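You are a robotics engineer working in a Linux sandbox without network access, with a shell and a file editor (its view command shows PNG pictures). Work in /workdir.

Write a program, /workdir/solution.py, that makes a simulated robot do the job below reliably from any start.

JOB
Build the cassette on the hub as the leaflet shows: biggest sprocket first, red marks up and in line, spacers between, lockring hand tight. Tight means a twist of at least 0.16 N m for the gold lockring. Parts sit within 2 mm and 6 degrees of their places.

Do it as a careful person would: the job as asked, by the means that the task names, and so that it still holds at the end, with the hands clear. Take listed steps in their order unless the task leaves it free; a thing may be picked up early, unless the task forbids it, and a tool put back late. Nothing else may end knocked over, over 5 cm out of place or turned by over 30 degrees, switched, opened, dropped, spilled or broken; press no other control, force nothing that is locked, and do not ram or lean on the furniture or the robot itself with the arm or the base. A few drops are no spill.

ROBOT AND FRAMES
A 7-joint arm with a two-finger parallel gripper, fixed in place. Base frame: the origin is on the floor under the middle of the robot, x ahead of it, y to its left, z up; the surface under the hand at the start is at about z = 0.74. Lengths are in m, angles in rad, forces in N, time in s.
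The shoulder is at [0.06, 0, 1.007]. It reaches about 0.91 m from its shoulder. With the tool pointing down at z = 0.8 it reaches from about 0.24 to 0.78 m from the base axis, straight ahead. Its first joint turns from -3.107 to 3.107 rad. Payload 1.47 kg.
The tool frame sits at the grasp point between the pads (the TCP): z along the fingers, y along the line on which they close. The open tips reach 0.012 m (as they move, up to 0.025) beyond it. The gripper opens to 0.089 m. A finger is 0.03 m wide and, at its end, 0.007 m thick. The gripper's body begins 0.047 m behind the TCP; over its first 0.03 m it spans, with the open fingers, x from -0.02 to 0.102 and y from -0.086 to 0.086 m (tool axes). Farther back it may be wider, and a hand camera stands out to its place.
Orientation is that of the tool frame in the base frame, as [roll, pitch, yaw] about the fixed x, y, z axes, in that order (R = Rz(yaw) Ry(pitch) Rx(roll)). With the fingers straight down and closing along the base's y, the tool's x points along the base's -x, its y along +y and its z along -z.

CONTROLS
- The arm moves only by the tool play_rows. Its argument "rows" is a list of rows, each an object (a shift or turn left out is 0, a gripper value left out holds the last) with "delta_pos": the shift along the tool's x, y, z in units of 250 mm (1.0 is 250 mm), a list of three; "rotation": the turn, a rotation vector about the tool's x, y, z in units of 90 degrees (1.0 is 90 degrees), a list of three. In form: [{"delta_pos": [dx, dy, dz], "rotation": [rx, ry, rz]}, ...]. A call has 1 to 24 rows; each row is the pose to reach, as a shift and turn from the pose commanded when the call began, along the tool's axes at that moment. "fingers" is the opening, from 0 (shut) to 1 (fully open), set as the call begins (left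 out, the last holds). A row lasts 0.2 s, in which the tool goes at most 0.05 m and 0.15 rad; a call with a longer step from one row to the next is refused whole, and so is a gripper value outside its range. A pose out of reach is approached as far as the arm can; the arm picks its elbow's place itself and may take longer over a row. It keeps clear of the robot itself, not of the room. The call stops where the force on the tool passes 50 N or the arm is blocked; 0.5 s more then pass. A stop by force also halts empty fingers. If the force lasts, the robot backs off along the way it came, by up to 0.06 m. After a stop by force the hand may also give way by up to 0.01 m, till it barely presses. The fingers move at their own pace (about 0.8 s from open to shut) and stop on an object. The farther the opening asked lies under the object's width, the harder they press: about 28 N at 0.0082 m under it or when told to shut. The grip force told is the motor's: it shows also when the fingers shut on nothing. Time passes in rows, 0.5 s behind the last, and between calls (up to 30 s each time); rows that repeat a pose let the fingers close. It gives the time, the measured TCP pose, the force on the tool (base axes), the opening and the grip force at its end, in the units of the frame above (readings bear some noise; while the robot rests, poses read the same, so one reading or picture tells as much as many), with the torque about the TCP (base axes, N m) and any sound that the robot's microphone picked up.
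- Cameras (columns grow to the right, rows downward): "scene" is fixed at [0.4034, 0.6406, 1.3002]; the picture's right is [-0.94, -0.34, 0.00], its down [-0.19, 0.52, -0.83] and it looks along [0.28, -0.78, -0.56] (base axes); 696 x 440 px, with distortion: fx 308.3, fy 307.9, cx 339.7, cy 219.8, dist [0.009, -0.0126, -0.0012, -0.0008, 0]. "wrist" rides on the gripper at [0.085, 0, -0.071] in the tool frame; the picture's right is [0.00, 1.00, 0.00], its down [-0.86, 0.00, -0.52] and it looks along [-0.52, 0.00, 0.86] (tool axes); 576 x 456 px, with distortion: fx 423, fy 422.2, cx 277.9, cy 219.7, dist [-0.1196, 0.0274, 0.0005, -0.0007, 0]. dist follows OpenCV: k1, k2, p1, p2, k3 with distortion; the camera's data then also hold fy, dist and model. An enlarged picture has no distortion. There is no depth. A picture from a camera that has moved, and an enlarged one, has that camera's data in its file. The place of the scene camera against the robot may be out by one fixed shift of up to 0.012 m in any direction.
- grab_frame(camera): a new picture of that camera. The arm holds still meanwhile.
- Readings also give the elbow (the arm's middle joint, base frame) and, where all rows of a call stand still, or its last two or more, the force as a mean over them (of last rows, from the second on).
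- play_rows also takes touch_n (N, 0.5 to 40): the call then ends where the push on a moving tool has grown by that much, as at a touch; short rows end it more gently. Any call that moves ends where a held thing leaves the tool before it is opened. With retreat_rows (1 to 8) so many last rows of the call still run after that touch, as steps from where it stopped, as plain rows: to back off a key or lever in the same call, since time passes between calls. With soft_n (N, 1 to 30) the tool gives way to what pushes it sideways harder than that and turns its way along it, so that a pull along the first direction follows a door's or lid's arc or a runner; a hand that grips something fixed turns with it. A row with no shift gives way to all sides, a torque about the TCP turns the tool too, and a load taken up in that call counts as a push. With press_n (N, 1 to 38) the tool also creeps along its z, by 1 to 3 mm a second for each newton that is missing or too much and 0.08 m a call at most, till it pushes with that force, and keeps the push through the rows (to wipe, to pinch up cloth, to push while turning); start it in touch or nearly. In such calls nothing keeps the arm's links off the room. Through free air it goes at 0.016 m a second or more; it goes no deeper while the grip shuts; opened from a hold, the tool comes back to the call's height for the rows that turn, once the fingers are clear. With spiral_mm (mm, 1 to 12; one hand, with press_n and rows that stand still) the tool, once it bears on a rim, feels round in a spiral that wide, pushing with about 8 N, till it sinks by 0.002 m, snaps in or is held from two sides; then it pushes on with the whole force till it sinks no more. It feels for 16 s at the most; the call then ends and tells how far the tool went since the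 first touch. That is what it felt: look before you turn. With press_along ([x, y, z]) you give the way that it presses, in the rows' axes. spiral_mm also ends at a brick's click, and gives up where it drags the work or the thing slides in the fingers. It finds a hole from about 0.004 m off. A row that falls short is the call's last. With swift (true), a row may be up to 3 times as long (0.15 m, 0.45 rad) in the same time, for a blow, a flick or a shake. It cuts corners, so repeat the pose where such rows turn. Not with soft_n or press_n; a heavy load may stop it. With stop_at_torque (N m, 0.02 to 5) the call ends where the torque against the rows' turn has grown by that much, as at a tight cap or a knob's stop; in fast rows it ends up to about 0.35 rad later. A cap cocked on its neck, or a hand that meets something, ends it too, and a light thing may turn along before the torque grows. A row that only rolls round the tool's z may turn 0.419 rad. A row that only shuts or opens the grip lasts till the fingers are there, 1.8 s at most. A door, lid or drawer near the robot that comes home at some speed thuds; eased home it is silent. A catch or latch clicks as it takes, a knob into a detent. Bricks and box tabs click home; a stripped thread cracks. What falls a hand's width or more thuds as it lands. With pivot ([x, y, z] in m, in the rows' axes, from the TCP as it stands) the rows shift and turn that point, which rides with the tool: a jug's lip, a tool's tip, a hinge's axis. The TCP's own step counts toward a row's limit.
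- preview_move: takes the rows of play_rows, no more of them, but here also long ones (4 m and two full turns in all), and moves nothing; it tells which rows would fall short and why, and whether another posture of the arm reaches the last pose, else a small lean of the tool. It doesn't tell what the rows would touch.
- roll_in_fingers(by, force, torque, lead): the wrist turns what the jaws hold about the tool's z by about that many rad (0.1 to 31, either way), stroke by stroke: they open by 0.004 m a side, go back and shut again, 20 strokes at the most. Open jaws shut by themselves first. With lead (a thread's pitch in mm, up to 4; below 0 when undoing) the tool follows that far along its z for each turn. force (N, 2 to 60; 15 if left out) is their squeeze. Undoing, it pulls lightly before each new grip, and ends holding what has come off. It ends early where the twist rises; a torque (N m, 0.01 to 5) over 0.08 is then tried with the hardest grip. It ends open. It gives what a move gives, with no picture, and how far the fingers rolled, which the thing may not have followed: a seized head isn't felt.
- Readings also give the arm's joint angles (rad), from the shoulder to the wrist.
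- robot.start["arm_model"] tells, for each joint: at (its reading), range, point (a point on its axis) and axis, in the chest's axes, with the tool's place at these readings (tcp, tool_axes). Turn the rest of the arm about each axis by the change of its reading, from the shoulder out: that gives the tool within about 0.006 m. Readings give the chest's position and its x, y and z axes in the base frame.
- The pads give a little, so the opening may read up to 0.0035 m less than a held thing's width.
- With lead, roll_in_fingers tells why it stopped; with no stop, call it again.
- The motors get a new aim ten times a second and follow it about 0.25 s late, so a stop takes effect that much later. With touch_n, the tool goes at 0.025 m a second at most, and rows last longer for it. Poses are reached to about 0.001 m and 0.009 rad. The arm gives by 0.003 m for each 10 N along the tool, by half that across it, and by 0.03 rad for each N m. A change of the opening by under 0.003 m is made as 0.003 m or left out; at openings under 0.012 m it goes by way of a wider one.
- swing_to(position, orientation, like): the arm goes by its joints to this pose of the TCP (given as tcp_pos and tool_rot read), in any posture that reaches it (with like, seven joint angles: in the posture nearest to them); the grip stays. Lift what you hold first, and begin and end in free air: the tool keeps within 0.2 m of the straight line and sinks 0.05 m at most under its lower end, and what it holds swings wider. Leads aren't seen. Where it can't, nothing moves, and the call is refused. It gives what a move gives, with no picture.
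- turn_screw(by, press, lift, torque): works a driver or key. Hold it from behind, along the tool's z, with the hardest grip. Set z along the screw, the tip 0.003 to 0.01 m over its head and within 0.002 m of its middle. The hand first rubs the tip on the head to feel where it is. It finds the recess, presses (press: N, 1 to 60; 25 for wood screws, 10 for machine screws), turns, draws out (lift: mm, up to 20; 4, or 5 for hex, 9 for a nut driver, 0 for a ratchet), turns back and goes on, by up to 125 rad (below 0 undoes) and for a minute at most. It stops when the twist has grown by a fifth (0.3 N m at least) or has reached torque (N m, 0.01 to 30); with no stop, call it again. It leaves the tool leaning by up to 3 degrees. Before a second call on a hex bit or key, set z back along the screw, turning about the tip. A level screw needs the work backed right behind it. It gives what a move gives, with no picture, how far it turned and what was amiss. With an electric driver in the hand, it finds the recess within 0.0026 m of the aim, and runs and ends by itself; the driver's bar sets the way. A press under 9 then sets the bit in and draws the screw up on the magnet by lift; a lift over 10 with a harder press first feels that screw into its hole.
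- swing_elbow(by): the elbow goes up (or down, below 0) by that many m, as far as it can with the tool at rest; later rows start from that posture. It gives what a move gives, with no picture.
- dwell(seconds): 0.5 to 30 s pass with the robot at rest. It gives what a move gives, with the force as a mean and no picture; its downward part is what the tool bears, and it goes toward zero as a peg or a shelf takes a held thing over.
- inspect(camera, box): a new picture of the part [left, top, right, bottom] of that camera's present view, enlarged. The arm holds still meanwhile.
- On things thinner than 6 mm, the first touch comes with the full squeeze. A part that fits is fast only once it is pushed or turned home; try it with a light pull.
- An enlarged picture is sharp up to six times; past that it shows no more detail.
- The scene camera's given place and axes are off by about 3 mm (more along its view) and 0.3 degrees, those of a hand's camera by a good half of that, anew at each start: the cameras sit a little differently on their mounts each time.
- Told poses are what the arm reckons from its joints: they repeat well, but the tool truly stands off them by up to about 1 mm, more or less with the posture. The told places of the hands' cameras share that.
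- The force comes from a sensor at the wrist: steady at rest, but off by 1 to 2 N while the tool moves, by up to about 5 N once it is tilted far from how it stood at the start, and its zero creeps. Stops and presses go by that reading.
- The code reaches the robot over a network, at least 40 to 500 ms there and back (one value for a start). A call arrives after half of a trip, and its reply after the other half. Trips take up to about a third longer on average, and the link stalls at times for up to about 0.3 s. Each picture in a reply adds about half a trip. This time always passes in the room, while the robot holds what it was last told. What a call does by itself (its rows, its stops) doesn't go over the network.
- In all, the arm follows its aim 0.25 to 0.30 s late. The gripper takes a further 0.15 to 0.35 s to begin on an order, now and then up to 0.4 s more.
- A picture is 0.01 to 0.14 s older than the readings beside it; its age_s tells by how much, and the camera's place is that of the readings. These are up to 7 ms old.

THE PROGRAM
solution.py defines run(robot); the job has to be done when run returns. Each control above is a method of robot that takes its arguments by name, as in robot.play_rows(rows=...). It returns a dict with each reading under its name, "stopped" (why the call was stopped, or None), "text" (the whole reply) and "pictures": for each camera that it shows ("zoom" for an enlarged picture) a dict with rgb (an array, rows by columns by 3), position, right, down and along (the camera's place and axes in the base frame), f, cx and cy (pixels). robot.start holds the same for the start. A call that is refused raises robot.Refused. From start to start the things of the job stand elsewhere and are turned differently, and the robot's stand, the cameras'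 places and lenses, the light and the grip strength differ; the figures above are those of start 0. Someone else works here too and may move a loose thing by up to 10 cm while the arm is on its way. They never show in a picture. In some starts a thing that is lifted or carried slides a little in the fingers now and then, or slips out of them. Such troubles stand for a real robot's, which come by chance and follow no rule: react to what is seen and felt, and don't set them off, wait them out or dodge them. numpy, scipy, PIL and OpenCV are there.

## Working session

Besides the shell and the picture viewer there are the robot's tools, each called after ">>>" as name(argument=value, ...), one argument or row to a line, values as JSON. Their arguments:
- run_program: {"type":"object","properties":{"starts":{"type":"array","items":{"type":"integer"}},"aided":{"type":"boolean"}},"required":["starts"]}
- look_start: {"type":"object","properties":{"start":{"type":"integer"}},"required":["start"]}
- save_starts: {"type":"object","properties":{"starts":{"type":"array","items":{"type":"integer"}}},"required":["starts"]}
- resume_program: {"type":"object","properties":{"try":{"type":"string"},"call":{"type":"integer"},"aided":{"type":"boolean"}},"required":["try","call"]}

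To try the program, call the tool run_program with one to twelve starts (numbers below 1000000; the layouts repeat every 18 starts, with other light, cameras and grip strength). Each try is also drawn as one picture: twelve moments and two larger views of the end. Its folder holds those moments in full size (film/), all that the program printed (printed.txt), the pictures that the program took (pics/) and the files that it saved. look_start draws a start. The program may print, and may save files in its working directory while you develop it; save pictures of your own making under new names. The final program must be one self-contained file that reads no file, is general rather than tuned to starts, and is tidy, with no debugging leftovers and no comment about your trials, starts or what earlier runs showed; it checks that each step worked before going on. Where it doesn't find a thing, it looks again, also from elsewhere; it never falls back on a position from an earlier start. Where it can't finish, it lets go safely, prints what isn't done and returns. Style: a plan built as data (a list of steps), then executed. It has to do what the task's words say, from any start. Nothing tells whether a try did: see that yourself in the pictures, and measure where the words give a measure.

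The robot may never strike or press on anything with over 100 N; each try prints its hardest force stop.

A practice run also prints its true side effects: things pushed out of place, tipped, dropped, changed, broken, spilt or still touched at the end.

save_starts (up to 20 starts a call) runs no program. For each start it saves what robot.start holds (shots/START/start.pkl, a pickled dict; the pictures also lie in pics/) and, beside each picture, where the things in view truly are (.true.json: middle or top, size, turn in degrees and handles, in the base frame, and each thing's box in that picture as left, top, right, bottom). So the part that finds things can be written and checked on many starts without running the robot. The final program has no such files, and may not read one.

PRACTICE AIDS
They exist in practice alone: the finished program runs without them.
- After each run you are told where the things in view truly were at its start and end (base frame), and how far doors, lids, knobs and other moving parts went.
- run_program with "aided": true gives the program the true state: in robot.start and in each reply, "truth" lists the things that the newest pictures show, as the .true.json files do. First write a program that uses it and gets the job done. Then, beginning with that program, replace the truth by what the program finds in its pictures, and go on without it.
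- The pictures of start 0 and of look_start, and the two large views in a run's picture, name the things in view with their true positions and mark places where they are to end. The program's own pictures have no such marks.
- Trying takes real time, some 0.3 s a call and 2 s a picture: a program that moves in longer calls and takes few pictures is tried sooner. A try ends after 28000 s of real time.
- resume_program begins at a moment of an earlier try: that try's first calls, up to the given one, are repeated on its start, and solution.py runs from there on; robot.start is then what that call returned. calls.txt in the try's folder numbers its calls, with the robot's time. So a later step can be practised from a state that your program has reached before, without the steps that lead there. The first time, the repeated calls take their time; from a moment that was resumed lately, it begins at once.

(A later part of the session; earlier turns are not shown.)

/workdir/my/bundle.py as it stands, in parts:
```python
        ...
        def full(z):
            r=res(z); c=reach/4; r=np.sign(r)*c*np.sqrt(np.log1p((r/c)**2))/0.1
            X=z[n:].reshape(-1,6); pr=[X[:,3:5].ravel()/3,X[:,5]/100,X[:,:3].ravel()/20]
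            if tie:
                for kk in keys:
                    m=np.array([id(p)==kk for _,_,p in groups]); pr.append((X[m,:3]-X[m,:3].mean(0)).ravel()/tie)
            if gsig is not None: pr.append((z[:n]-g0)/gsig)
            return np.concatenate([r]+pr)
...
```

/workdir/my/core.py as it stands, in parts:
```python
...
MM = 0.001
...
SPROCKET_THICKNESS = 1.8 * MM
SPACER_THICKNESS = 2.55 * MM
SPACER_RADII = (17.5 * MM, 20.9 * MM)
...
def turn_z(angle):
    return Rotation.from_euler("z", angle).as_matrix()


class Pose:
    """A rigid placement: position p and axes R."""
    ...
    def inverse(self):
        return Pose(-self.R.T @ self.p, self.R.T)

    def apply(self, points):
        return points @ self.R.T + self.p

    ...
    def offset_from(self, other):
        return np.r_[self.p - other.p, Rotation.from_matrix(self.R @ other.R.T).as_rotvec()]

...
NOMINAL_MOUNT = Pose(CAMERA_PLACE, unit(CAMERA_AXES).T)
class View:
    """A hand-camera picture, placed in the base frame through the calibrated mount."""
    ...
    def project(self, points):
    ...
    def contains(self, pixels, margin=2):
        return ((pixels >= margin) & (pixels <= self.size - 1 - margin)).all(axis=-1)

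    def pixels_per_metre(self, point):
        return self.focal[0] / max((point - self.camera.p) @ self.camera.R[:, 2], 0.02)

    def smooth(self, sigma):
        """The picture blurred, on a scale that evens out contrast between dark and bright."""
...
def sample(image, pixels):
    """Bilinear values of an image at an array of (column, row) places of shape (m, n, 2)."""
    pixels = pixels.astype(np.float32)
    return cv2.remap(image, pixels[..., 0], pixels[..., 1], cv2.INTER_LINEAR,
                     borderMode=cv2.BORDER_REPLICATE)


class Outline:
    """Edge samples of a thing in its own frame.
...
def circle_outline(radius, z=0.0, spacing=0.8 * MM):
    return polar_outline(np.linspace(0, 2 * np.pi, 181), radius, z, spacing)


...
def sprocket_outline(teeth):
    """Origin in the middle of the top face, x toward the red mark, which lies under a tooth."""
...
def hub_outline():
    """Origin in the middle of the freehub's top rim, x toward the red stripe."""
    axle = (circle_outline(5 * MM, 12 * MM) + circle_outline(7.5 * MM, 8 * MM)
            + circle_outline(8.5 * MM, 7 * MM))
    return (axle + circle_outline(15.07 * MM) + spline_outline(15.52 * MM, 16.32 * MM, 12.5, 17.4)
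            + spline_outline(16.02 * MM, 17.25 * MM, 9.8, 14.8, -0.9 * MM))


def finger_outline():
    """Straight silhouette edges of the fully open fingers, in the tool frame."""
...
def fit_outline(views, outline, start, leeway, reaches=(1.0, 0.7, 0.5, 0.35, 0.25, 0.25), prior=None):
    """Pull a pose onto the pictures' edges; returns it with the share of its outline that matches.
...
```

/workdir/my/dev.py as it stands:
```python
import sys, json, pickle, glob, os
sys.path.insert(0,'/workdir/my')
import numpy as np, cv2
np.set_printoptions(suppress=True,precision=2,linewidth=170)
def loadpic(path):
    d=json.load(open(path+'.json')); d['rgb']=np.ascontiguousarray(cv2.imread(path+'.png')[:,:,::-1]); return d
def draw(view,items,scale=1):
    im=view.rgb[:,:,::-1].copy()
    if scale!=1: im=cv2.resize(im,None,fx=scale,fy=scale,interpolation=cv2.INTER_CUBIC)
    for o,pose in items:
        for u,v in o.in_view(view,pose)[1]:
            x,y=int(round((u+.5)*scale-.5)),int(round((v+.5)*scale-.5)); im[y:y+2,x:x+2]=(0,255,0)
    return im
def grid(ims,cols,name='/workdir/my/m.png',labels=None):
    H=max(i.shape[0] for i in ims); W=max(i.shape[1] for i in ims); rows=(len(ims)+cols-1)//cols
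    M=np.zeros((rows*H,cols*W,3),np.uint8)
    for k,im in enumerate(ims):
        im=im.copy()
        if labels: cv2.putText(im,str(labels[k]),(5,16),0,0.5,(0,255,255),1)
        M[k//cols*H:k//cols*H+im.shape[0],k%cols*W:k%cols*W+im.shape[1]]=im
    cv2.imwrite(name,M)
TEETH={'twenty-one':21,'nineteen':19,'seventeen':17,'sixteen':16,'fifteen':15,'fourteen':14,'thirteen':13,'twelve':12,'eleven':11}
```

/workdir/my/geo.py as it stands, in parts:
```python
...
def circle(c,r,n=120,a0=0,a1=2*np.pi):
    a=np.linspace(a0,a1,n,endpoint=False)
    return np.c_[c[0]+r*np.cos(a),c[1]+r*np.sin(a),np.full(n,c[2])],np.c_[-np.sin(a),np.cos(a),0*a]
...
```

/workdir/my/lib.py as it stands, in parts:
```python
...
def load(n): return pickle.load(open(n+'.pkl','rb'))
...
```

View /workdir/my/m.png

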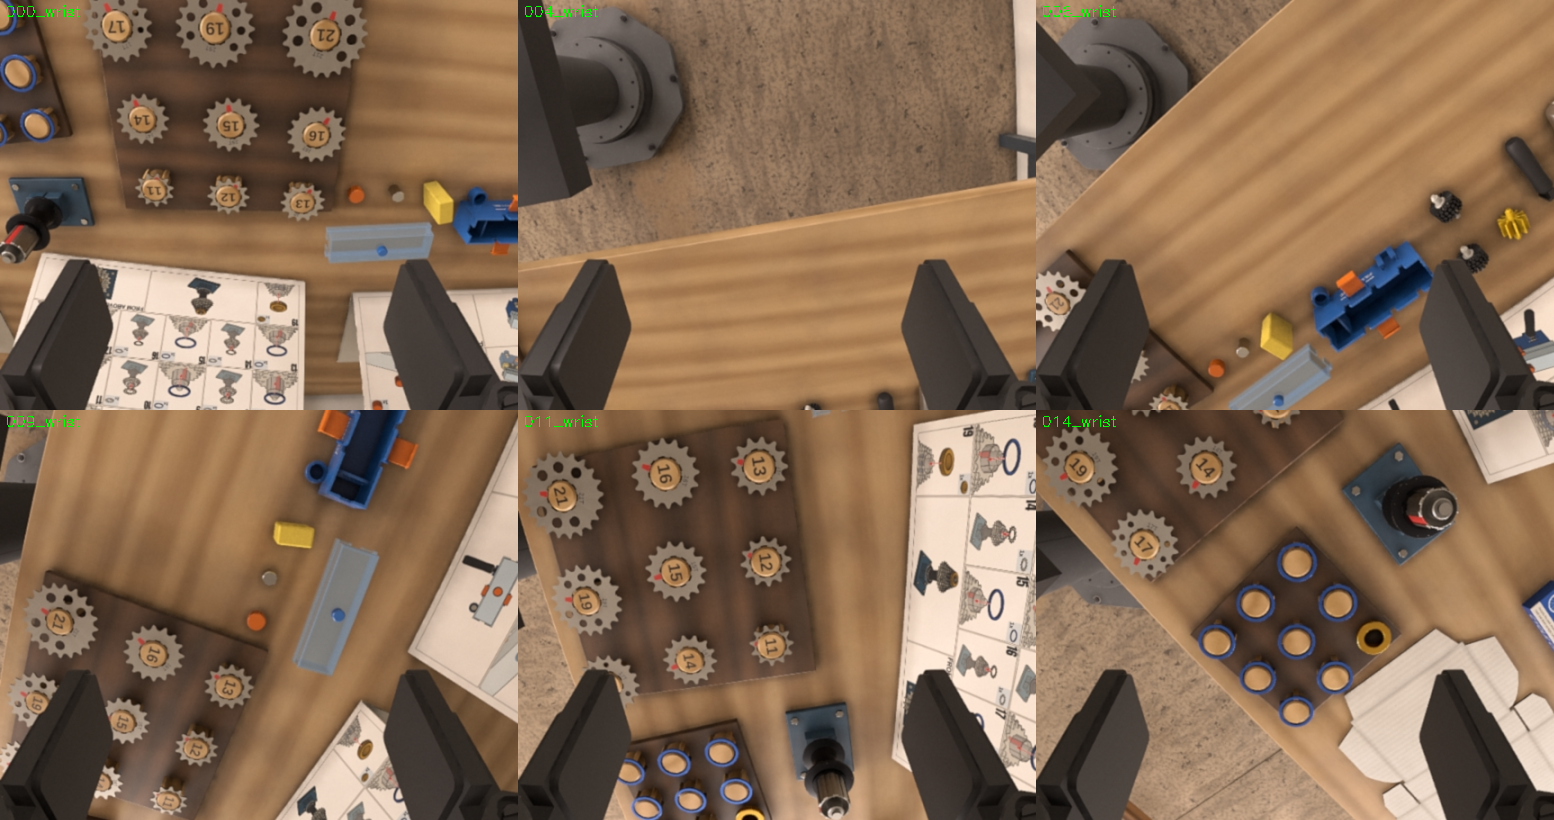

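View /workdir/my/m2.png

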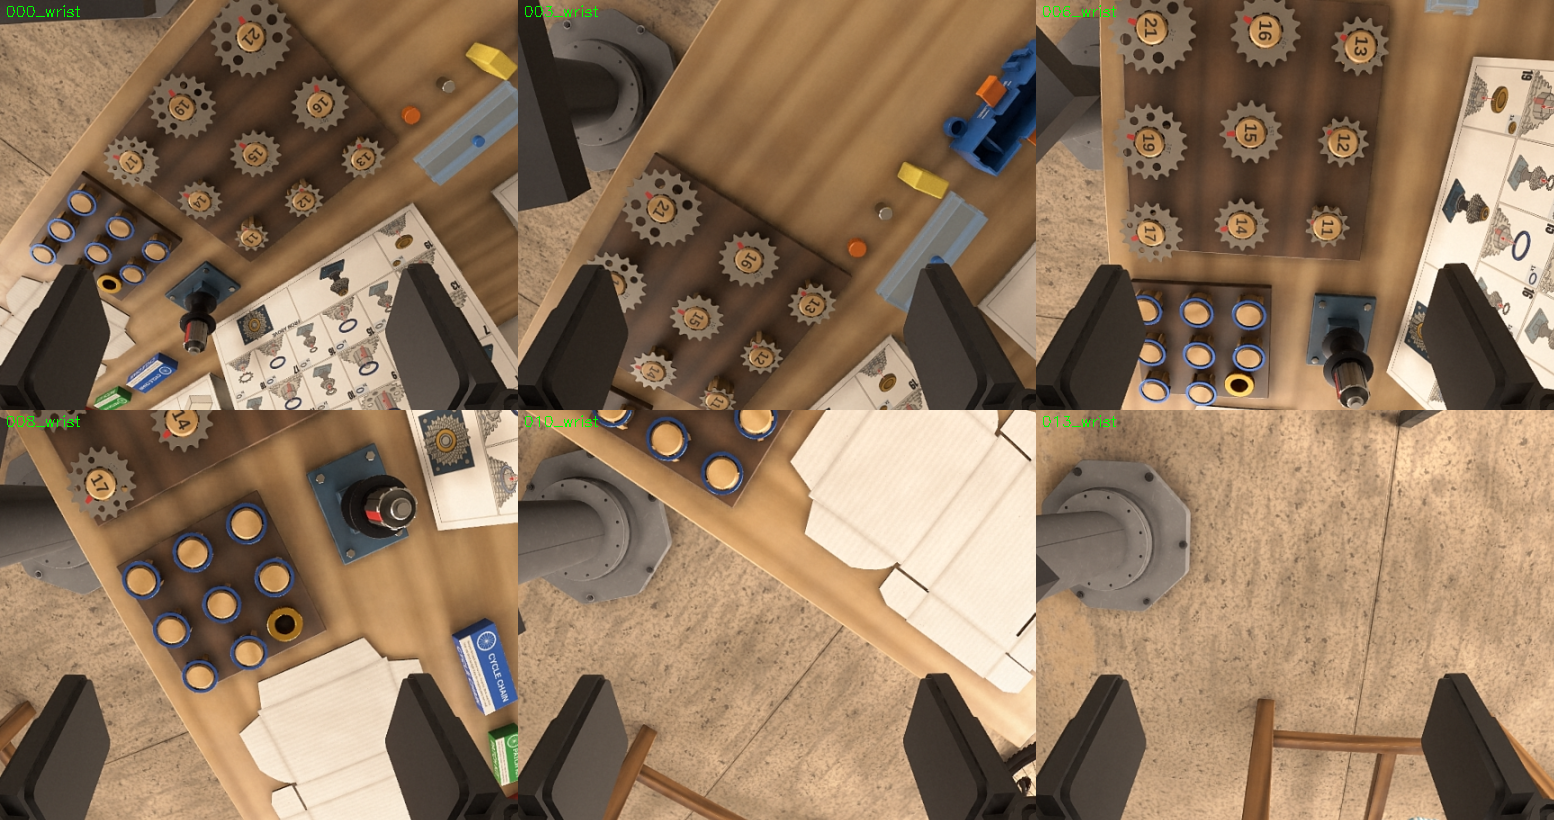

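```bash
cd /workdir; python3 - <<'E'
import json,glob
for f in sorted(glob.glob('shots/1/pics/*.true.json')):
    d=json.load(open(f)); print(f,type(d))
    L=d if isinstance(d,list) else d.get('things',d)
    for t in L[:20]: print('  ',json.dumps(t)[:200])
E
ls runs/013_start1; cat runs/013_start1/calls.txt | head -5
```

```text
shots/1/pics/000_scene.true.json <class 'dict'>
   {"name": "twenty-one tooth sprocket", "centre": [0.183, 0.34, 0.777], "size": [0.087, 0.087, 0.002], "yaw": -61.0, "tilt": 0, "foot_top_z": [0.776, 0.778], "box": [391, 305, 436, 350]}
   {"name": "blue spacer", "centre": [0.4, 0.101, 0.771], "size": [0.041, 0.041, 0.003], "yaw": -43.0, "tilt": 0, "foot_top_z": [0.77, 0.773], "box": [343, 205, 360, 218]}
   {"name": "nineteen tooth sprocket", "centre": [0.262, 0.258, 0.777], "size": [0.079, 0.079, 0.002], "yaw": -58.0, "tilt": 0, "foot_top_z": [0.776, 0.778], "box": [367, 263, 405, 297]}
   {"name": "blue spacer", "centre": [0.447, 0.058, 0.771], "size": [0.041, 0.041, 0.003], "yaw": -43.0, "tilt": 0, "foot_top_z": [0.77, 0.773], "box": [332, 188, 348, 200]}
   {"name": "seventeen tooth sprocket", "centre": [0.334, 0.186, 0.777], "size": [0.071, 0.071, 0.002], "yaw": -22.0, "tilt": 0, "foot_top_z": [0.776, 0.778], "box": [350, 231, 382, 257]}
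   {"name": "blue spacer", "centre": [0.494, 0.015, 0.771], "size": [0.041, 0.041, 0.003], "yaw": -43.0, "tilt": 0, "foot_top_z": [0.77, 0.773], "box": [322, 173, 337, 185]}
   {"name": "sixteen tooth sprocket", "centre": [0.259, 0.422, 0.777], "size": [0.067, 0.067, 0.002], "yaw": -72.0, "tilt": 0, "foot_top_z": [0.776, 0.778], "box": [345, 334, 382, 372]}
   {"name": "blue spacer", "centre": [0.443, 0.149, 0.771], "size": [0.041, 0.041, 0.003], "yaw": -43.0, "tilt": 0, "foot_top_z": [0.77, 0.773], "box": [320, 213, 337, 227]}
   {"name": "fifteen tooth sprocket", "centre": [0.324, 0.345, 0.777], "size": [0.063, 0.063, 0.002], "yaw": -37.0, "tilt": 0, "foot_top_z": [0.776, 0.778], "box": [330, 290, 361, 320]}
   {"name": "blue spacer", "centre": [0.491, 0.105, 0.771], "size": [0.041, 0.041, 0.003], "yaw": -43.0, "tilt": 0, "foot_top_z": [0.77, 0.773], "box": [309, 196, 326, 209]}
   {"name": "fourteen tooth sprocket", "centre": [0.393, 0.27, 0.777], "size": [0.059, 0.059, 0.002], "yaw": -28.0, "tilt": 0, "foot_top_z": [0.776, 0.778], "box": [314, 253, 341, 278]}
   {"name": "blue spacer", "centre": [0.538, 0.062, 0.771], "size": [0.041, 0.041, 0.003], "yaw": -43.0, "tilt": 0, "foot_top_z": [0.77, 0.773], "box": [300, 180, 316, 192]}
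   {"name": "thirteen tooth sprocket", "centre": [0.33, 0.484, 0.777], "size": [0.055, 0.055, 0.002], "yaw": -66.0, "tilt": 0, "foot_top_z": [0.776, 0.778], "box": [299, 354, 330, 387]}
   {"name": "blue spacer", "centre": [0.487, 0.196, 0.771], "size": [0.041, 0.041, 0.003], "yaw": -43.0, "tilt": 0, "foot_top_z": [0.77, 0.773], "box": [295, 222, 313, 237]}
   {"name": "twelve tooth sprocket", "centre": [0.393, 0.412, 0.777], "size": [0.051, 0.051, 0.002], "yaw": -75.0, "tilt": 0, "foot_top_z": [0.776, 0.778], "box": [288, 310, 314, 336]}
   {"name": "blue spacer", "centre": [0.534, 0.152, 0.771], "size": [0.041, 0.041, 0.003], "yaw": -43.0, "tilt": 0, "foot_top_z": [0.77, 0.773], "box": [286, 205, 303, 218]}
shots/1/pics/000_wrist.true.json <class 'dict'>
   {"name": "twenty-one tooth sprocket", "centre": [0.183, 0.34, 0.777], "size": [0.087, 0.087, 0.002], "yaw": -61.0, "tilt": 0, "foot_top_z": [0.776, 0.778], "box": [233, -7, 325, 86]}
   {"name": "blue spacer", "centre": [0.4, 0.101, 0.771], "size": [0.041, 0.041, 0.003], "yaw": -43.0, "tilt": 0, "foot_top_z": [0.77, 0.773], "box": [74, 211, 108, 240]}
   {"name": "nineteen tooth sprocket", "centre": [0.262, 0.258, 0.777], "size": [0.079, 0.079, 0.002], "yaw": -58.0, "tilt": 0, "foot_top_z": [0.776, 0.778], "box": [164, 81, 241, 155]}
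   {"name": "blue spacer", "centre": [0.447, 0.058, 0.771], "size": [0.041, 0.041, 0.003], "yaw": -43.0, "tilt": 0, "foot_top_z": [0.77, 0.773], "box": [53, 242, 84, 269]}
   {"name": "seventeen tooth sprocket", "centre": [0.334, 0.186, 0.777], "size": [0.071, 0.071, 0.002], "yaw": -22.0, "tilt": 0, "foot_top_z": [0.776, 0.778], "box": [115, 151, 178, 208]}
   {"name": "blue spacer", "centre": [0.494, 0.015, 0.771], "size": [0.041, 0.041, 0.003], "yaw": -43.0, "tilt": 0, "foot_top_z": [0.77, 0.773], "box": [33, 270, 63, 294]}
   {"name": "sixteen tooth sprocket", "centre": [0.259, 0.422, 0.777], "size": [0.067, 0.067, 0.002], "yaw": -72.0, "tilt": 0, "foot_top_z": [0.776, 0.778], "box": [323, 83, 388, 147]}
   {"name": "blue spacer", "centre": [0.443, 0.149, 0.771], "size": [0.041, 0.041, 0.003], "yaw": -43.0, "tilt": 0, "foot_top_z": [0.77, 0.773], "box": [118, 240, 150, 267]}
   {"name": "fifteen tooth sprocket", "centre": [0.324, 0.345, 0.777], "size": [0.063, 0.063, 0.002], "yaw": -37.0, "tilt": 0, "foot_top_z": [0.776, 0.778], "box": [256, 145, 313, 197]}
   {"name": "blue spacer", "centre": [0.491, 0.105, 0.771], "size": [0.041, 0.041, 0.003], "yaw": -43.0, "tilt": 0, "foot_top_z": [0.77, 0.773], "box": [93, 268, 124, 294]}
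   {"name": "fourteen tooth sprocket", "centre": [0.393, 0.27, 0.777], "size": [0.059, 0.059, 0.002], "yaw": -28.0, "tilt": 0, "foot_top_z": [0.776, 0.778], "box": [197, 201, 248, 244]}
   {"name": "blue spacer", "centre": [0.538, 0.062, 0.771], "size": [0.041, 0.041, 0.003], "yaw": -43.0, "tilt": 0, "foot_top_z": [0.77, 0.773]}
   {"name": "thirteen tooth sprocket", "centre": [0.33, 0.484, 0.777], "size": [0.055, 0.055, 0.002], "yaw": -66.0, "tilt": 0, "foot_top_z": [0.776, 0.778], "box": [379, 152, 428, 198]}
   {"name": "blue spacer", "centre": [0.487, 0.196, 0.771], "size": [0.041, 0.041, 0.003], "yaw": -43.0, "tilt": 0, "foot_top_z": [0.77, 0.773], "box": [158, 267, 189, 292]}
   {"name": "twelve tooth sprocket", "centre": [0.393, 0.412, 0.777], "size": [0.051, 0.051, 0.002], "yaw": -75.0, "tilt": 0, "foot_top_z": [0.776, 0.778], "box": [317, 204, 359, 241]}
   {"name": "blue spacer", "centre": [0.534, 0.152, 0.771], "size": [0.041, 0.041, 0.003], "yaw": -43.0, "tilt": 0, "foot_top_z": [0.77, 0.773], "box": [133, 293, 163, 317]}
calls.txt
film
film.png
pics
printed.txt
solution.py
1 2.0 s swing_to
2 4.0 s play_rows
3 4.1 s grab_frame
4 6.4 s play_rows
5 6.5 s grab_frame
```

```bash
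cd /workdir/my; sed -i 's/^SPACER_THICKNESS = 2.55 \* MM/SPACER_THICKNESS = 2.36 * MM/' core.py
cat > find.py <<'E'


class EdgeMap:
    """Edge directions of a view, as they would lie on level planes around a place."""

    CELL = 1.0 * MM

    def __init__(self, view, middle, half_span):
        self.view = view
        self.steps = np.arange(-half_span, half_span, self.CELL)
        self.middle = np.array(middle[:2], float)
        self._fields = {}

    def field(self, z):
        """Doubled-angle edge directions at height z: about unit length on edges, zero elsewhere."""
        key = round(z / MM)
        if key not in self._fields:
            x, y = np.meshgrid(self.middle[0] + self.steps, self.middle[1] + self.steps)
            pixels = self.view.project(np.dstack([x, y, np.full_like(x, z)]))
            blur = max(0.5 * self.CELL * self.view.pixels_per_metre(np.r_[self.middle, z]), 0.5)
            flat = cv2.GaussianBlur(sample(self.view.smooth(blur), pixels), (0, 0), 0.7)
            gx, gy = (cv2.Sobel(flat, cv2.CV_32F, *order) / 8 for order in ((1, 0), (0, 1)))
            weight = self.view.contains(pixels) / ((gx * gx + gy * gy).sum(axis=2) + 25)
            self._fields[key] = np.dstack([(gx * gx - gy * gy).sum(axis=2) * weight,
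                                           2 * (gx * gy).sum(axis=2) * weight]).astype(np.float32)
        return self._fields[key]

    def match(self, outline, z, yaw):
        """For each cell, how well the outline fits with its origin there."""
        points = outline.points @ turn_z(yaw).T
        normals = np.arctan2(outline.tangents[:, 1], outline.tangents[:, 0]) + yaw + np.pi / 2
        votes = np.c_[np.cos(2 * normals), np.sin(2 * normals)] / len(points)
        half = int(abs(points[:, :2]).max() / self.CELL) + 2
        cells = np.round(points[:, :2] / self.CELL).astype(int) + half
        levels = np.round(points[:, 2] / (3 * MM))
        total = 0.0
        for level in np.unique(levels):
            on = levels == level
            kernel = np.zeros((2 * half + 1, 2 * half + 1, 2), np.float32)
            np.add.at(kernel, (cells[on, 1], cells[on, 0]), votes[on])
            field = cv2.copyMakeBorder(self.field(z + points[on, 2].mean()), *[half] * 4, cv2.BORDER_CONSTANT)
            total = total + cv2.matchTemplate(field, kernel, cv2.TM_CCORR)
        return total

    def peaks(self, outline, z, yaws, count, least):
        """The best-fitting level poses of an outline, with their scores."""
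        scores = np.array([self.match(outline, z, yaw) for yaw in yaws])
        best, found = scores.max(axis=0), []
        while len(found) < count and best.max() > least:
            row, column = np.unravel_index(best.argmax(), best.shape)
            place = [*(self.middle + self.steps[[column, row]]), z]
            found.append((Pose(place, turn_z(yaws[scores[:, row, column].argmax()])), float(best[row, column])))
            cv2.circle(best, (int(column), int(row)), 12, 0.0, -1)
        return found


def colour_at(view, points):
    """Shares of red, green and blue at base-frame points, and their brightness."""
    rgb = sample(view.rgb, view.project(points)[None])[0].astype(float) + 5
    return rgb / rgb.sum(axis=1, keepdims=True), rgb.mean(axis=1)


def redness(view, points):
    shares = colour_at(view, points)[0]
    return shares[:, 0] - 2 * shares[:, 1] + shares[:, 2]


def ring_points(radius, z=0.0, count=36):
    angles = np.linspace(0, 2 * np.pi, count, endpoint=False)
    return np.c_[radius * np.cos(angles), radius * np.sin(angles), np.full(count, z)]
E
cat > t1.py <<'E'
from dev import *
import time
exec(open('/workdir/my/core.py').read()); exec(open('/workdir/my/find.py').read())
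def truth(s):
    T={}
    for f in glob.glob(f'/workdir/shots/{s}/pics/*.true.json'):
        d=json.load(open(f))
        for t in d['things']: T[(t['name'],tuple(t['centre']))]=t
    return list(T.values())
def rim(N):
    o=sprocket_outline(N); k=np.linalg.norm(o.points[:,:2],axis=1)>0.0178; return Outline(o.points[k],o.tangents[k])
HUBC=circle_outline(5*MM,12*MM,0.4*MM)+circle_outline(8.5*MM,7*MM,0.7*MM)+circle_outline(15.1*MM,0,1.2*MM)+circle_outline(29*MM,-35.4*MM,1.5*MM)
SP=circle_outline(17.5*MM)+circle_outline(20.9*MM)
LR=circle_outline(11.9*MM)+circle_outline(20*MM)
if __name__=='__main__':
  for s in map(int,sys.argv[1:]):
    d=glob.glob(f'/workdir/runs/01[34]_start{s}/pics')[0]
    T=truth(s); t0=time.time(); print('start',s)
    res={}
    for f in sorted(glob.glob(d+'/*wrist.png'))[1:]:
        v=View(loadpic(f[:-4]),NOMINAL_MOUNT)
        ax=v.camera.R[:,2]; mid=v.camera.p+ax*(0.77-v.camera.p[2])/ax[2]
        E=EdgeMap(v,mid,0.32)
        for N in (21,19,17,16,15,14,13,12,11):
            res.setdefault(N,[]).extend(E.peaks(rim(N),0.777,np.arange(8)*2*np.pi/N/8,3,0.15))
        res.setdefault('sp',[]).extend(E.peaks(SP,0.772,[0],20,0.3))
        res.setdefault('lr',[]).extend(E.peaks(LR,0.760,[0],5,0.3))
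        res.setdefault('hub',[]).extend(E.peaks(HUBC,0.858,[0],3,0.15))
    for k,L in res.items():
        L.sort(key=lambda x:-x[1]); U=[]
        for P,sc in L:
            for u in U:
                if np.linalg.norm(u[0].p-P.p)<0.012: u[1].append(round(sc,2)); break
            else: U.append((P,[round(sc,2)]))
        def near(P):
            t=min(T,key=lambda t:np.linalg.norm(np.array(t['centre'][:2])-P.p[:2])); e=np.linalg.norm(np.array(t['centre'][:2])-P.p[:2])
            return t['name'].split()[0] if e<0.012 else str((P.p[:2]*1000).astype(int))
        print(' ',k,[(near(P),sc) for P,sc in U[:10 if k=='sp' else 3]])
    print(time.time()-t0)
E
python3 t1.py 0 1
```

```text
start 0
  21 [('twenty-one', [0.8, 0.75, 0.24]), ('nineteen', [0.35, 0.35, 0.28]), ('seventeen', [0.27, 0.26])]
  19 [('nineteen', [0.76, 0.7, 0.39]), ('twenty-one', [0.41, 0.4, 0.28]), ('seventeen', [0.36, 0.33])]
  17 [('seventeen', [0.85, 0.45]), ('sixteen', [0.47, 0.44, 0.26]), ('nineteen', [0.39, 0.39])]
  16 [('sixteen', [0.82, 0.82, 0.25]), ('seventeen', [0.5, 0.43]), ('fifteen', [0.46, 0.46])]
  15 [('fifteen', [0.92, 0.63]), ('sixteen', [0.5, 0.5, 0.27]), ('fourteen', [0.47, 0.44, 0.39])]
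  14 [('fourteen', [0.85, 0.85]), ('fifteen', [0.52, 0.51]), ('thirteen', [0.48, 0.47, 0.33])]
  13 [('thirteen', [0.86, 0.8, 0.34]), ('fourteen', [0.51, 0.51]), ('twelve', [0.5])]
  12 [('twelve', [0.86, 0.83]), ('thirteen', [0.55, 0.55, 0.37]), ('fourteen', [0.49, 0.47, 0.42])]
  11 [('[ 510 -174]', [0.84, 0.84]), ('twelve', [0.56, 0.52]), ('thirteen', [0.48, 0.48, 0.36])]
  sp [('blue', [0.95, 0.92]), ('blue', [0.94, 0.92]), ('blue', [0.94, 0.93]), ('blue', [0.92, 0.92]), ('blue', [0.9, 0.59]), ('blue', [0.9, 0.75]), ('blue', [0.89]), ('blue', [0.88]), ('[ 438 -431]', [0.78, 0.38]), ('[ 575 -359]', [0.74])]
  lr [('[ 437 -437]', [0.91]), ('blue', [0.78, 0.74]), ('blue', [0.76])]
  hub [('[ 551 -338]', [0.7, 0.44]), ('[ 444 -389]', [0.48]), ('[ 391 -354]', [0.47])]
11.268354892730713
start 1
  21 [('twenty-one', [0.83, 0.57]), ('nineteen', [0.37, 0.36, 0.23]), ('seventeen', [0.25, 0.23])]
  19 [('nineteen', [0.73, 0.51, 0.24]), ('twenty-one', [0.4, 0.4]), ('seventeen', [0.35, 0.35])]
  17 [('seventeen', [0.81, 0.75]), ('sixteen', [0.46, 0.43]), ('nineteen', [0.41, 0.4, 0.25])]
  16 [('sixteen', [0.88, 0.74]), ('seventeen', [0.48, 0.48]), ('fifteen', [0.48, 0.44])]
  15 [('fifteen', [0.9, 0.89]), ('sixteen', [0.5, 0.49]), ('fourteen', [0.46, 0.45, 0.44])]
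  14 [('fourteen', [0.85, 0.84, 0.53]), ('fifteen', [0.5, 0.49]), ('thirteen', [0.49, 0.43])]
  13 [('thirteen', [0.9, 0.88]), ('fourteen', [0.53, 0.49, 0.48]), ('twelve', [0.47])]
  12 [('twelve', [0.92, 0.89]), ('thirteen', [0.54, 0.53]), ('fourteen', [0.46, 0.45, 0.41])]
  11 [('[455 339]', [0.73, 0.49]), ('twelve', [0.54, 0.5]), ('thirteen', [0.48, 0.44])]
  sp [('blue', [0.95, 0.93]), ('blue', [0.95, 0.91]), ('blue', [0.95, 0.93]), ('blue', [0.94, 0.92]), ('blue', [0.91, 0.54, 0.34]), ('blue', [0.91, 0.89, 0.5]), ('blue', [0.91, 0.9, 0.56]), ('blue', [0.9, 0.89, 0.66]), ('[562 107]', [0.82, 0.78]), ('[625 267]', [0.69])]
  lr [('[566 103]', [0.96, 0.91]), ('blue', [0.8]), ('blue', [0.79])]
  hub [('[595 255]', [0.76, 0.41]), ('[543 133]', [0.49]), ('[452  92]', [0.47])]
11.37714672088623
```

```bash
cd /workdir/my; cat > t2.py <<'E'
from t1 import *
HO=hub_outline()
def calib(pics):
    views=[View(p,NOMINAL_MOUNT) for p in pics]
    for v in views: v.camera=NOMINAL_MOUNT
    fits=[fit_outline(views,finger_outline(),Pose(d*MM*NOMINAL_MOUNT.R[:,2]),[3*MM]*3+[0.003]*3,reaches=r,prior=Pose()) for d in (-3,0,3) for r in ((3,2,1.2,.8,.5,.4,.4),)]
    f,sh=max(fits,key=lambda x:x[1])
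    return f.inverse()@NOMINAL_MOUNT,sh,[round(x[1],2) for x in fits]
out={}
for s in map(int,sys.argv[2:]):
    d=glob.glob(f'/workdir/runs/01[34]_start{s}/pics')[0]
    pics=[loadpic(f[:-4]) for f in sorted(glob.glob(d+'/*wrist.png'))]
    mount,sh,al=calib(pics)
    print('start',s,mount.offset_from(NOMINAL_MOUNT)*1000,al)
    res={}
    for p in pics[1:]:
        v=View(p,mount)
        ax=v.camera.R[:,2]; mid=v.camera.p+ax*(0.77-v.camera.p[2])/ax[2]
        E=EdgeMap(v,mid,0.32)
        for N in (21,19,17,16,15,14,13,12,11):
            for P,sc in E.peaks(rim(N),0.7765,np.arange(8)*2*np.pi/N/8,2,0.3):
                a=np.arange(N)*2*np.pi/N; rr=np.array([17.3,18.3,19.3,20.3] if N>11 else [17,17.5,18,18.5])*MM
                red=np.array([redness(v,P.apply(np.c_[rr*np.cos(x),rr*np.sin(x),rr*0])).mean() for x in a]); o=np.sort(red)
                res.setdefault(N,[]).append((P,sc,(o[-1],o[-2]),P.yaw+a[red.argmax()]))
        for P,sc in E.peaks(SP,0.771,[0],20,0.5):
            c=np.median(colour_at(v,P.apply(ring_points(19.2*MM)))[0],axis=0); res.setdefault('sp',[]).append((P,sc,c))
        for P,sc in E.peaks(LR,0.7595,[0],8,0.5):
            c=np.median(colour_at(v,P.apply(ring_points(16*MM)))[0],axis=0); res.setdefault('lr',[]).append((P,sc,c))
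        for P,sc in E.peaks(HUBC,0.857,[0],3,0.3):
            c=np.median(colour_at(v,P.apply(ring_points(25*MM,-35.4*MM)))[1],axis=0); res.setdefault('hub',[]).append((P,sc,c))
    R={}
    for k,L in res.items():
        L.sort(key=lambda x:-x[1]); U=[]
        for x in L:
            if all(np.linalg.norm(u[0].p-x[0].p)>0.012 for u in U): U.append(x)
        R[k]=U
    print('  spr',[f'{R[N][0][1]:.2f}/{R[N][1][1]:.2f} r{R[N][0][2][0]:.2f}/{R[N][0][2][1]:.2f}' for N in (21,19,17,16,15,14,13,12,11)])
    print('  sp',[f'{x[1]:.2f} b{x[2][2]-x[2][0]:.2f}' for x in R['sp'][:11]])
    print('  lr',[f'{x[1]:.2f} {x[2]}' for x in R['lr'][:3]],' hub',[f'{x[1]:.2f} {x[2]:.0f}' for x in R['hub'][:3]])
    out[s]=dict(mount=mount.offset_from(NOMINAL_MOUNT),hub=R['hub'][0][0].p,lr=R['lr'][0][0].p,sp=[x[0].p for x in R['sp'] if x[2][2]>x[2][0]],spr={N:(R[N][0][0].p,R[N][0][3]) for N in (21,19,17,16,15,14,13,12,11)})
pickle.dump(out,open(f'/workdir/my/lay{sys.argv[1]}.pkl','wb'))
E
(OMP_NUM_THREADS=1 python3 t2.py a 0 1 2 3 4 5 6 7 8 > /tmp/a.txt &  OMP_NUM_THREADS=1 python3 t2.py b 9 10 11 12 13 14 15 16 17 > /tmp/b.txt; wait); cat /tmp/a.txt /tmp/b.txt | sed "s/'//g"
```

```text
start 0 [ 0.5   0.42 -1.13 -0.25  0.92 -0.67] [0.94, 0.94, 0.94]
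  spr [0.81/0.36 r0.29/0.02, 0.76/0.41 r0.30/0.01, 0.85/0.46 r0.33/0.01, 0.83/0.50 r0.37/0.00, 0.91/0.50 r0.33/0.01, 0.85/0.52 r0.30/0.01, 0.84/0.52 r0.35/0.01, 0.86/0.55 r0.24/0.01, 0.83/0.56 r0.19/0.01]
  sp [0.95 b0.22, 0.94 b0.20, 0.94 b0.21, 0.93 b0.24, 0.91 b0.23, 0.91 b0.24, 0.90 b0.23, 0.89 b0.19, 0.78 b-0.30, 0.74 b-0.10, 0.53 b-0.18]
  lr [0.91 [0.52 0.36 0.12], 0.78 [0.35 0.31 0.34], 0.76 [0.38 0.33 0.28]]  hub [0.74 34, 0.47 71, 0.47 57]
start 1 [ 0.05  0.6   1.4  -2.37  0.34  1.12] [0.84, 0.84, 0.84]
  spr [0.82/0.35 r0.32/0.01, 0.72/0.41 r0.32/0.01, 0.80/0.46 r0.35/0.01, 0.89/0.50 r0.34/0.00, 0.89/0.51 r0.34/0.00, 0.86/0.50 r0.20/0.00, 0.90/0.52 r0.38/0.02, 0.92/0.56 r0.26/0.01, 0.77/0.55 r0.23/-0.00]
  sp [0.95 b0.17, 0.95 b0.21, 0.95 b0.20, 0.95 b0.18, 0.91 b0.25, 0.91 b0.25, 0.91 b0.22, 0.90 b0.24, 0.81 b-0.32, 0.71 b-0.13, 0.54 b-0.10]
  lr [0.95 [0.45 0.37 0.18], 0.80 [0.39 0.32 0.29], 0.78 [0.39 0.32 0.29]]  hub [0.78 34, 0.49 72, 0.47 69]
start 2 [ 1.06 -0.81  0.1   1.37  0.45 -1.48] [0.87, 0.87, 0.87]
  spr [0.90/0.39 r0.30/0.00, 0.90/0.41 r0.23/0.00, 0.91/0.48 r0.27/-0.00, 0.86/0.52 r0.29/-0.01, 0.90/0.51 r0.32/-0.01, 0.88/0.51 r0.29/-0.00, 0.81/0.52 r0.30/-0.01, 0.83/0.56 r0.21/-0.01, 0.90/0.59 r0.16/-0.01]
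  sp [0.95 b0.27, 0.94 b0.32, 0.94 b0.25, 0.94 b0.25, 0.94 b0.27, 0.93 b0.30, 0.92 b0.30, 0.91 b0.29, 0.81 b-0.24, 0.72 b-0.03, 0.51 b-0.03]
  lr [0.93 [0.49 0.38 0.13], 0.79 [0.34 0.31 0.35], 0.77 [0.34 0.32 0.35]]  hub [0.68 39, 0.52 67, 0.47 64]
start 3 [ 1.13  0.31 -0.23  0.86  1.46  0.08] [0.91, 0.91, 0.9]
  spr [0.83/0.38 r0.21/-0.00, 0.83/0.41 r0.24/-0.00, 0.76/0.46 r0.16/-0.01, 0.91/0.52 r0.32/-0.02, 0.83/0.50 r0.25/-0.02, 0.92/0.51 r0.33/-0.01, 0.90/0.53 r0.30/-0.02, 0.87/0.53 r0.16/-0.02, 0.79/0.56 r0.13/-0.02]
  sp [0.94 b0.26, 0.94 b0.27, 0.93 b0.25, 0.92 b0.26, 0.92 b0.26, 0.92 b0.28, 0.91 b0.25]
  lr [0.76 [0.35 0.32 0.32], 0.75 [0.37 0.32 0.31], 0.75 [0.35 0.33 0.32]]  hub [0.48 86, 0.47 95, 0.43 69]
start 4 [-0.79  1.2   0.31  1.11  1.07 -1.75] [0.85, 0.85, 0.85]
  spr [0.85/0.38 r0.33/0.00, 0.86/0.41 r0.26/-0.01, 0.77/0.47 r0.18/-0.01, 0.94/0.53 r0.38/-0.01, 0.86/0.51 r0.36/-0.01, 0.91/0.52 r0.32/-0.00, 0.92/0.51 r0.38/-0.02, 0.92/0.55 r0.26/-0.01, 0.84/0.53 r0.23/-0.01]
  sp [0.95 b0.19, 0.94 b0.22, 0.94 b0.19, 0.94 b0.22, 0.93 b0.22, 0.92 b0.26, 0.91 b0.25, 0.91 b0.16, 0.78 b-0.31]
  lr [0.93 [0.49 0.37 0.14], 0.78 [0.4  0.32 0.28], 0.77 [0.36 0.32 0.31]]  hub [0.52 67, 0.47 69, 0.45 38]
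start 5 [-3.1  -0.75  4.11  0.9  -1.68  0.89] [0.9, 0.9, 0.46]
  spr [0.81/0.36 r0.32/0.01, 0.82/0.42 r0.34/0.00, 0.84/0.51 r0.38/-0.00, 0.89/0.50 r0.32/-0.00, 0.89/0.50 r0.36/-0.00, 0.91/0.51 r0.30/-0.00, 0.84/0.50 r0.25/-0.01, 0.88/0.57 r0.26/-0.00, 0.87/0.54 r0.23/0.00]
  sp [0.94 b0.22, 0.93 b0.23, 0.93 b0.25, 0.92 b0.23, 0.92 b0.24, 0.91 b0.24, 0.91 b0.25, 0.91 b0.23, 0.81 b-0.31, 0.77 b-0.09, 0.54 b-0.03]
  lr [0.92 [0.53 0.37 0.11], 0.76 [0.39 0.32 0.29], 0.76 [0.37 0.32 0.31]]  hub [0.61 45, 0.59 68, 0.47 78]
start 6 [-0.27 -0.16  0.62  2.35  1.25 -1.07] [0.94, 0.95, 0.94]
  spr [0.84/0.38 r0.33/-0.00, 0.80/0.41 r0.36/-0.00, 0.72/0.49 r0.31/-0.00, 0.85/0.47 r0.29/-0.01, 0.87/0.51 r0.24/-0.01, 0.87/0.50 r0.37/-0.00, 0.81/0.49 r0.33/-0.01, 0.77/0.55 r0.26/-0.01, 0.79/0.53 r0.27/-0.01]
  sp [0.92 b0.18, 0.91 b0.22, 0.91 b0.17, 0.91 b0.26, 0.89 b0.19, 0.89 b0.22, 0.88 b0.24, 0.87 b0.24, 0.71 b-0.11, 0.69 b-0.32]
  lr [0.89 [0.52 0.37 0.12], 0.78 [0.39 0.32 0.29], 0.76 [0.39 0.32 0.29]]  hub [0.64 30, 0.46 75, 0.44 66]
start 7 [ 1.75 -1.46 -2.45 -1.18  0.16  1.07] [0.45, 0.9, 0.9]
  spr [0.87/0.40 r0.30/0.01, 0.91/0.41 r0.35/-0.00, 0.87/0.48 r0.19/-0.00, 0.92/0.50 r0.32/-0.00, 0.86/0.51 r0.27/-0.00, 0.92/0.51 r0.22/-0.00, 0.86/0.52 r0.33/-0.01, 0.53/0.51 r0.19/-0.01, 0.82/0.47 r0.16/-0.01]
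  sp [0.94 b0.23, 0.93 b0.25, 0.93 b0.22, 0.92 b0.24, 0.92 b0.23, 0.92 b0.20, 0.80 b0.23, 0.56 b0.19]
  lr [0.75 [0.38 0.32 0.3 ], 0.75 [0.36 0.32 0.31], 0.75 [0.39 0.32 0.28]]  hub [0.46 91, 0.43 85, 0.43 69]
start 8 [ 1.3  -0.88  0.35  0.72  1.1  -1.64] [0.89, 0.89, 0.89]
  spr [0.76/0.39 r0.28/0.02, 0.75/0.39 r0.32/-0.00, 0.77/0.47 r0.31/-0.00, 0.84/0.50 r0.27/-0.01, 0.89/0.50 r0.34/-0.00, 0.81/0.53 r0.28/-0.00, 0.90/0.50 r0.26/-0.00, 0.91/0.55 r0.14/-0.01, 0.74/0.54 r0.20/-0.00]
  sp [0.95 b0.22, 0.95 b0.22, 0.95 b0.18, 0.95 b0.18, 0.91 b0.23, 0.90 b0.22, 0.90 b0.24, 0.90 b0.23, 0.79 b-0.15, 0.76 b-0.11, 0.60 b-0.09]
  lr [0.96 [0.38 0.38 0.24], 0.82 [0.4  0.34 0.27], 0.79 [0.35 0.32 0.33]]  hub [0.68 30, 0.57 87, 0.47 68]
start 9 [ 1.08 -0.85  0.58 -0.71  1.04 -0.05] [0.88, 0.88, 0.88]
  spr [0.83/0.38 r0.26/-0.00, 0.84/0.41 r0.30/-0.01, 0.74/0.47 r0.34/-0.01, 0.89/0.50 r0.35/-0.01, 0.86/0.49 r0.23/-0.02, 0.89/0.51 r0.25/-0.01, 0.85/0.56 r0.36/-0.01, 0.84/0.53 r0.15/-0.02, 0.78/0.57 r0.17/-0.01]
  sp [0.95 b0.24, 0.95 b0.24, 0.94 b0.19, 0.94 b0.20, 0.91 b0.26, 0.91 b0.27, 0.90 b0.27, 0.90 b0.24, 0.79 b-0.16, 0.73 b-0.07, 0.57 b-0.06]
  lr [0.95 [0.41 0.38 0.22], 0.79 [0.33 0.33 0.34], 0.78 [0.36 0.34 0.29]]  hub [0.72 30, 0.51 75, 0.46 63]
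start 10 [ 0.42  0.72 -3.49 -2.86 -0.43  1.05] [0.91, 0.91, 0.92]
  spr [0.89/0.37 r0.30/-0.02, 0.91/0.44 r0.28/-0.02, 0.88/0.48 r0.30/-0.03, 0.90/0.53 r0.28/-0.02, 0.87/0.52 r0.27/-0.02, 0.92/0.53 r0.33/-0.03, 0.86/0.52 r0.30/-0.02, 0.88/0.55 r0.19/-0.02, 0.85/0.60 r0.17/-0.02]
  sp [0.96 b0.24, 0.96 b0.21, 0.95 b0.24, 0.94 b0.28, 0.94 b0.27, 0.94 b0.27, 0.94 b0.30, 0.91 b0.26, 0.85 b-0.25, 0.67 b-0.05]
  lr [0.96 [0.48 0.38 0.13], 0.82 [0.33 0.33 0.34], 0.82 [0.34 0.33 0.34]]  hub [0.66 55, 0.54 115, 0.48 95]
start 11 [ 1.96 -0.41 -0.15 -0.16  1.85 -0.45] [0.89, 0.89, 0.89]
  spr [0.84/0.38 r0.33/0.01, 0.82/0.40 r0.27/-0.00, 0.73/0.49 r0.33/-0.02, 0.88/0.49 r0.35/-0.01, 0.81/0.49 r0.29/-0.02, 0.89/0.52 r0.34/-0.02, 0.87/0.50 r0.29/-0.02, 0.65/0.52 r0.15/-0.02, 0.47/0.46 r0.12/-0.02]
  sp [0.90 b0.19, 0.89 b0.22, 0.88 b0.22, 0.88 b0.23, 0.88 b0.22, 0.88 b0.19, 0.86 b0.19, 0.81 b0.21, 0.68 b-0.32]
  lr [0.81 [0.52 0.37 0.11], 0.73 [0.37 0.32 0.31], 0.73 [0.35 0.32 0.34]]  hub [0.45 66, 0.44 58, 0.42 62]
start 12 [ 0.29  0.6  -1.28 -1.5   1.33  0.79] [0.97, 0.97, 0.97]
  spr [0.89/0.38 r0.25/0.00, 0.89/0.41 r0.29/-0.01, 0.82/0.47 r0.23/-0.01, 0.91/0.50 r0.36/-0.01, 0.88/0.50 r0.32/-0.01, 0.91/0.51 r0.33/-0.01, 0.86/0.51 r0.33/-0.02, 0.86/0.55 r0.21/-0.01, 0.88/0.55 r0.16/-0.01]
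  sp [0.95 b0.18, 0.95 b0.15, 0.95 b0.16, 0.94 b0.19, 0.93 b0.15, 0.93 b0.18, 0.91 b0.19, 0.90 b0.19, 0.75 b-0.32, 0.71 b-0.13, 0.51 b-0.12]
  lr [0.90 [0.51 0.37 0.12], 0.81 [0.36 0.32 0.33], 0.80 [0.36 0.32 0.32]]  hub [0.67 39, 0.47 76, 0.47 71]
start 13 [ 0.59 -0.04 -0.25  2.24  1.72 -1.48] [0.92, 0.92, 0.93]
  spr [0.87/0.39 r0.34/0.01, 0.81/0.42 r0.28/0.01, 0.85/0.50 r0.21/0.01, 0.90/0.52 r0.39/0.00, 0.88/0.50 r0.39/0.00, 0.88/0.56 r0.33/0.01, 0.89/0.51 r0.38/0.00, 0.90/0.53 r0.25/0.00, 0.74/0.54 r0.19/0.01]
  sp [0.94 b0.24, 0.94 b0.24, 0.93 b0.22, 0.93 b0.23, 0.92 b0.19, 0.92 b0.22, 0.91 b0.21, 0.89 b0.20, 0.85 b-0.33]
  lr [0.96 [0.53 0.36 0.11], 0.78 [0.39 0.31 0.29], 0.77 [0.38 0.31 0.3 ]]  hub [0.50 74, 0.48 63, 0.44 78]
start 14 [-0.9   0.05 -1.76  0.45 -0.42 -0.94] [0.92, 0.92, 0.92]
  spr [0.91/0.38 r0.32/-0.02, 0.92/0.42 r0.29/-0.01, 0.86/0.49 r0.32/-0.02, 0.89/0.53 r0.34/-0.02, 0.92/0.52 r0.30/-0.02, 0.85/0.50 r0.24/-0.01, 0.85/0.56 r0.29/-0.02, 0.54/0.50 r0.15/-0.02, 0.74/0.50 r0.22/-0.02]
  sp [0.95 b0.26, 0.95 b0.27, 0.94 b0.26, 0.94 b0.26, 0.94 b0.26, 0.94 b0.21, 0.92 b0.24, 0.78 b-0.28, 0.53 b0.24]
  lr [0.95 [0.49 0.38 0.13], 0.78 [0.35 0.32 0.33], 0.77 [0.35 0.32 0.33]]  hub [0.49 68, 0.46 63, 0.45 92]
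start 15 [-0.75  0.75  1.66 -0.92  0.32 -1.63] [0.96, 0.96, 0.97]
  spr [0.86/0.40 r0.28/0.01, 0.85/0.40 r0.16/-0.00, 0.72/0.49 r0.21/-0.00, 0.90/0.48 r0.37/-0.01, 0.82/0.49 r0.31/-0.01, 0.88/0.49 r0.24/-0.01, 0.85/0.52 r0.35/-0.01, 0.84/0.53 r0.20/-0.01, 0.50/0.47 r0.23/-0.01]
  sp [0.93 b0.21, 0.92 b0.20, 0.91 b0.18, 0.91 b0.25, 0.90 b0.27, 0.90 b0.21, 0.90 b0.22, 0.88 b0.24, 0.73 b-0.28]
  lr [0.89 [0.5  0.37 0.13], 0.78 [0.33 0.32 0.35], 0.76 [0.35 0.32 0.32]]  hub [0.46 69, 0.45 72, 0.45 70]
start 16 [-0.24 -1.03 -0.94  0.2   0.81  2.37] [0.9, 0.91, 0.91]
  spr [0.88/0.37 r0.26/-0.01, 0.90/0.41 r0.30/-0.01, 0.86/0.47 r0.32/-0.02, 0.91/0.50 r0.37/-0.02, 0.88/0.51 r0.33/-0.02, 0.93/0.52 r0.35/-0.02, 0.85/0.51 r0.31/-0.02, 0.86/0.55 r0.22/-0.02, 0.85/0.58 r0.16/-0.02]
  sp [0.93 b0.19, 0.93 b0.23, 0.93 b0.23, 0.92 b0.17, 0.92 b0.19, 0.92 b0.18, 0.91 b0.22, 0.90 b0.21, 0.80 b-0.33, 0.69 b-0.13]
  lr [0.93 [0.52 0.37 0.11], 0.79 [0.37 0.32 0.32], 0.78 [0.36 0.32 0.32]]  hub [0.66 33, 0.47 60, 0.47 64]
start 17 [-1.47  0.64  0.6  -1.76 -0.83 -0.94] [0.96, 0.96, 0.96]
  spr [0.88/0.38 r0.28/-0.01, 0.92/0.40 r0.20/-0.03, 0.88/0.47 r0.11/-0.02, 0.87/0.52 r0.39/-0.03, 0.86/0.48 r0.34/-0.02, 0.89/0.49 r0.27/-0.02, 0.83/0.48 r0.34/-0.02, 0.82/0.51 r0.25/-0.03, 0.78/0.53 r0.20/-0.01]
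  sp [0.96 b0.20, 0.95 b0.20, 0.94 b0.22, 0.94 b0.20, 0.93 b0.22, 0.93 b0.22, 0.89 b0.24, 0.89 b0.25, 0.73 b-0.28]
  lr [0.90 [0.51 0.38 0.11], 0.79 [0.35 0.33 0.32], 0.77 [0.35 0.33 0.32]]  hub [0.54 71, 0.47 84, 0.44 29]
```

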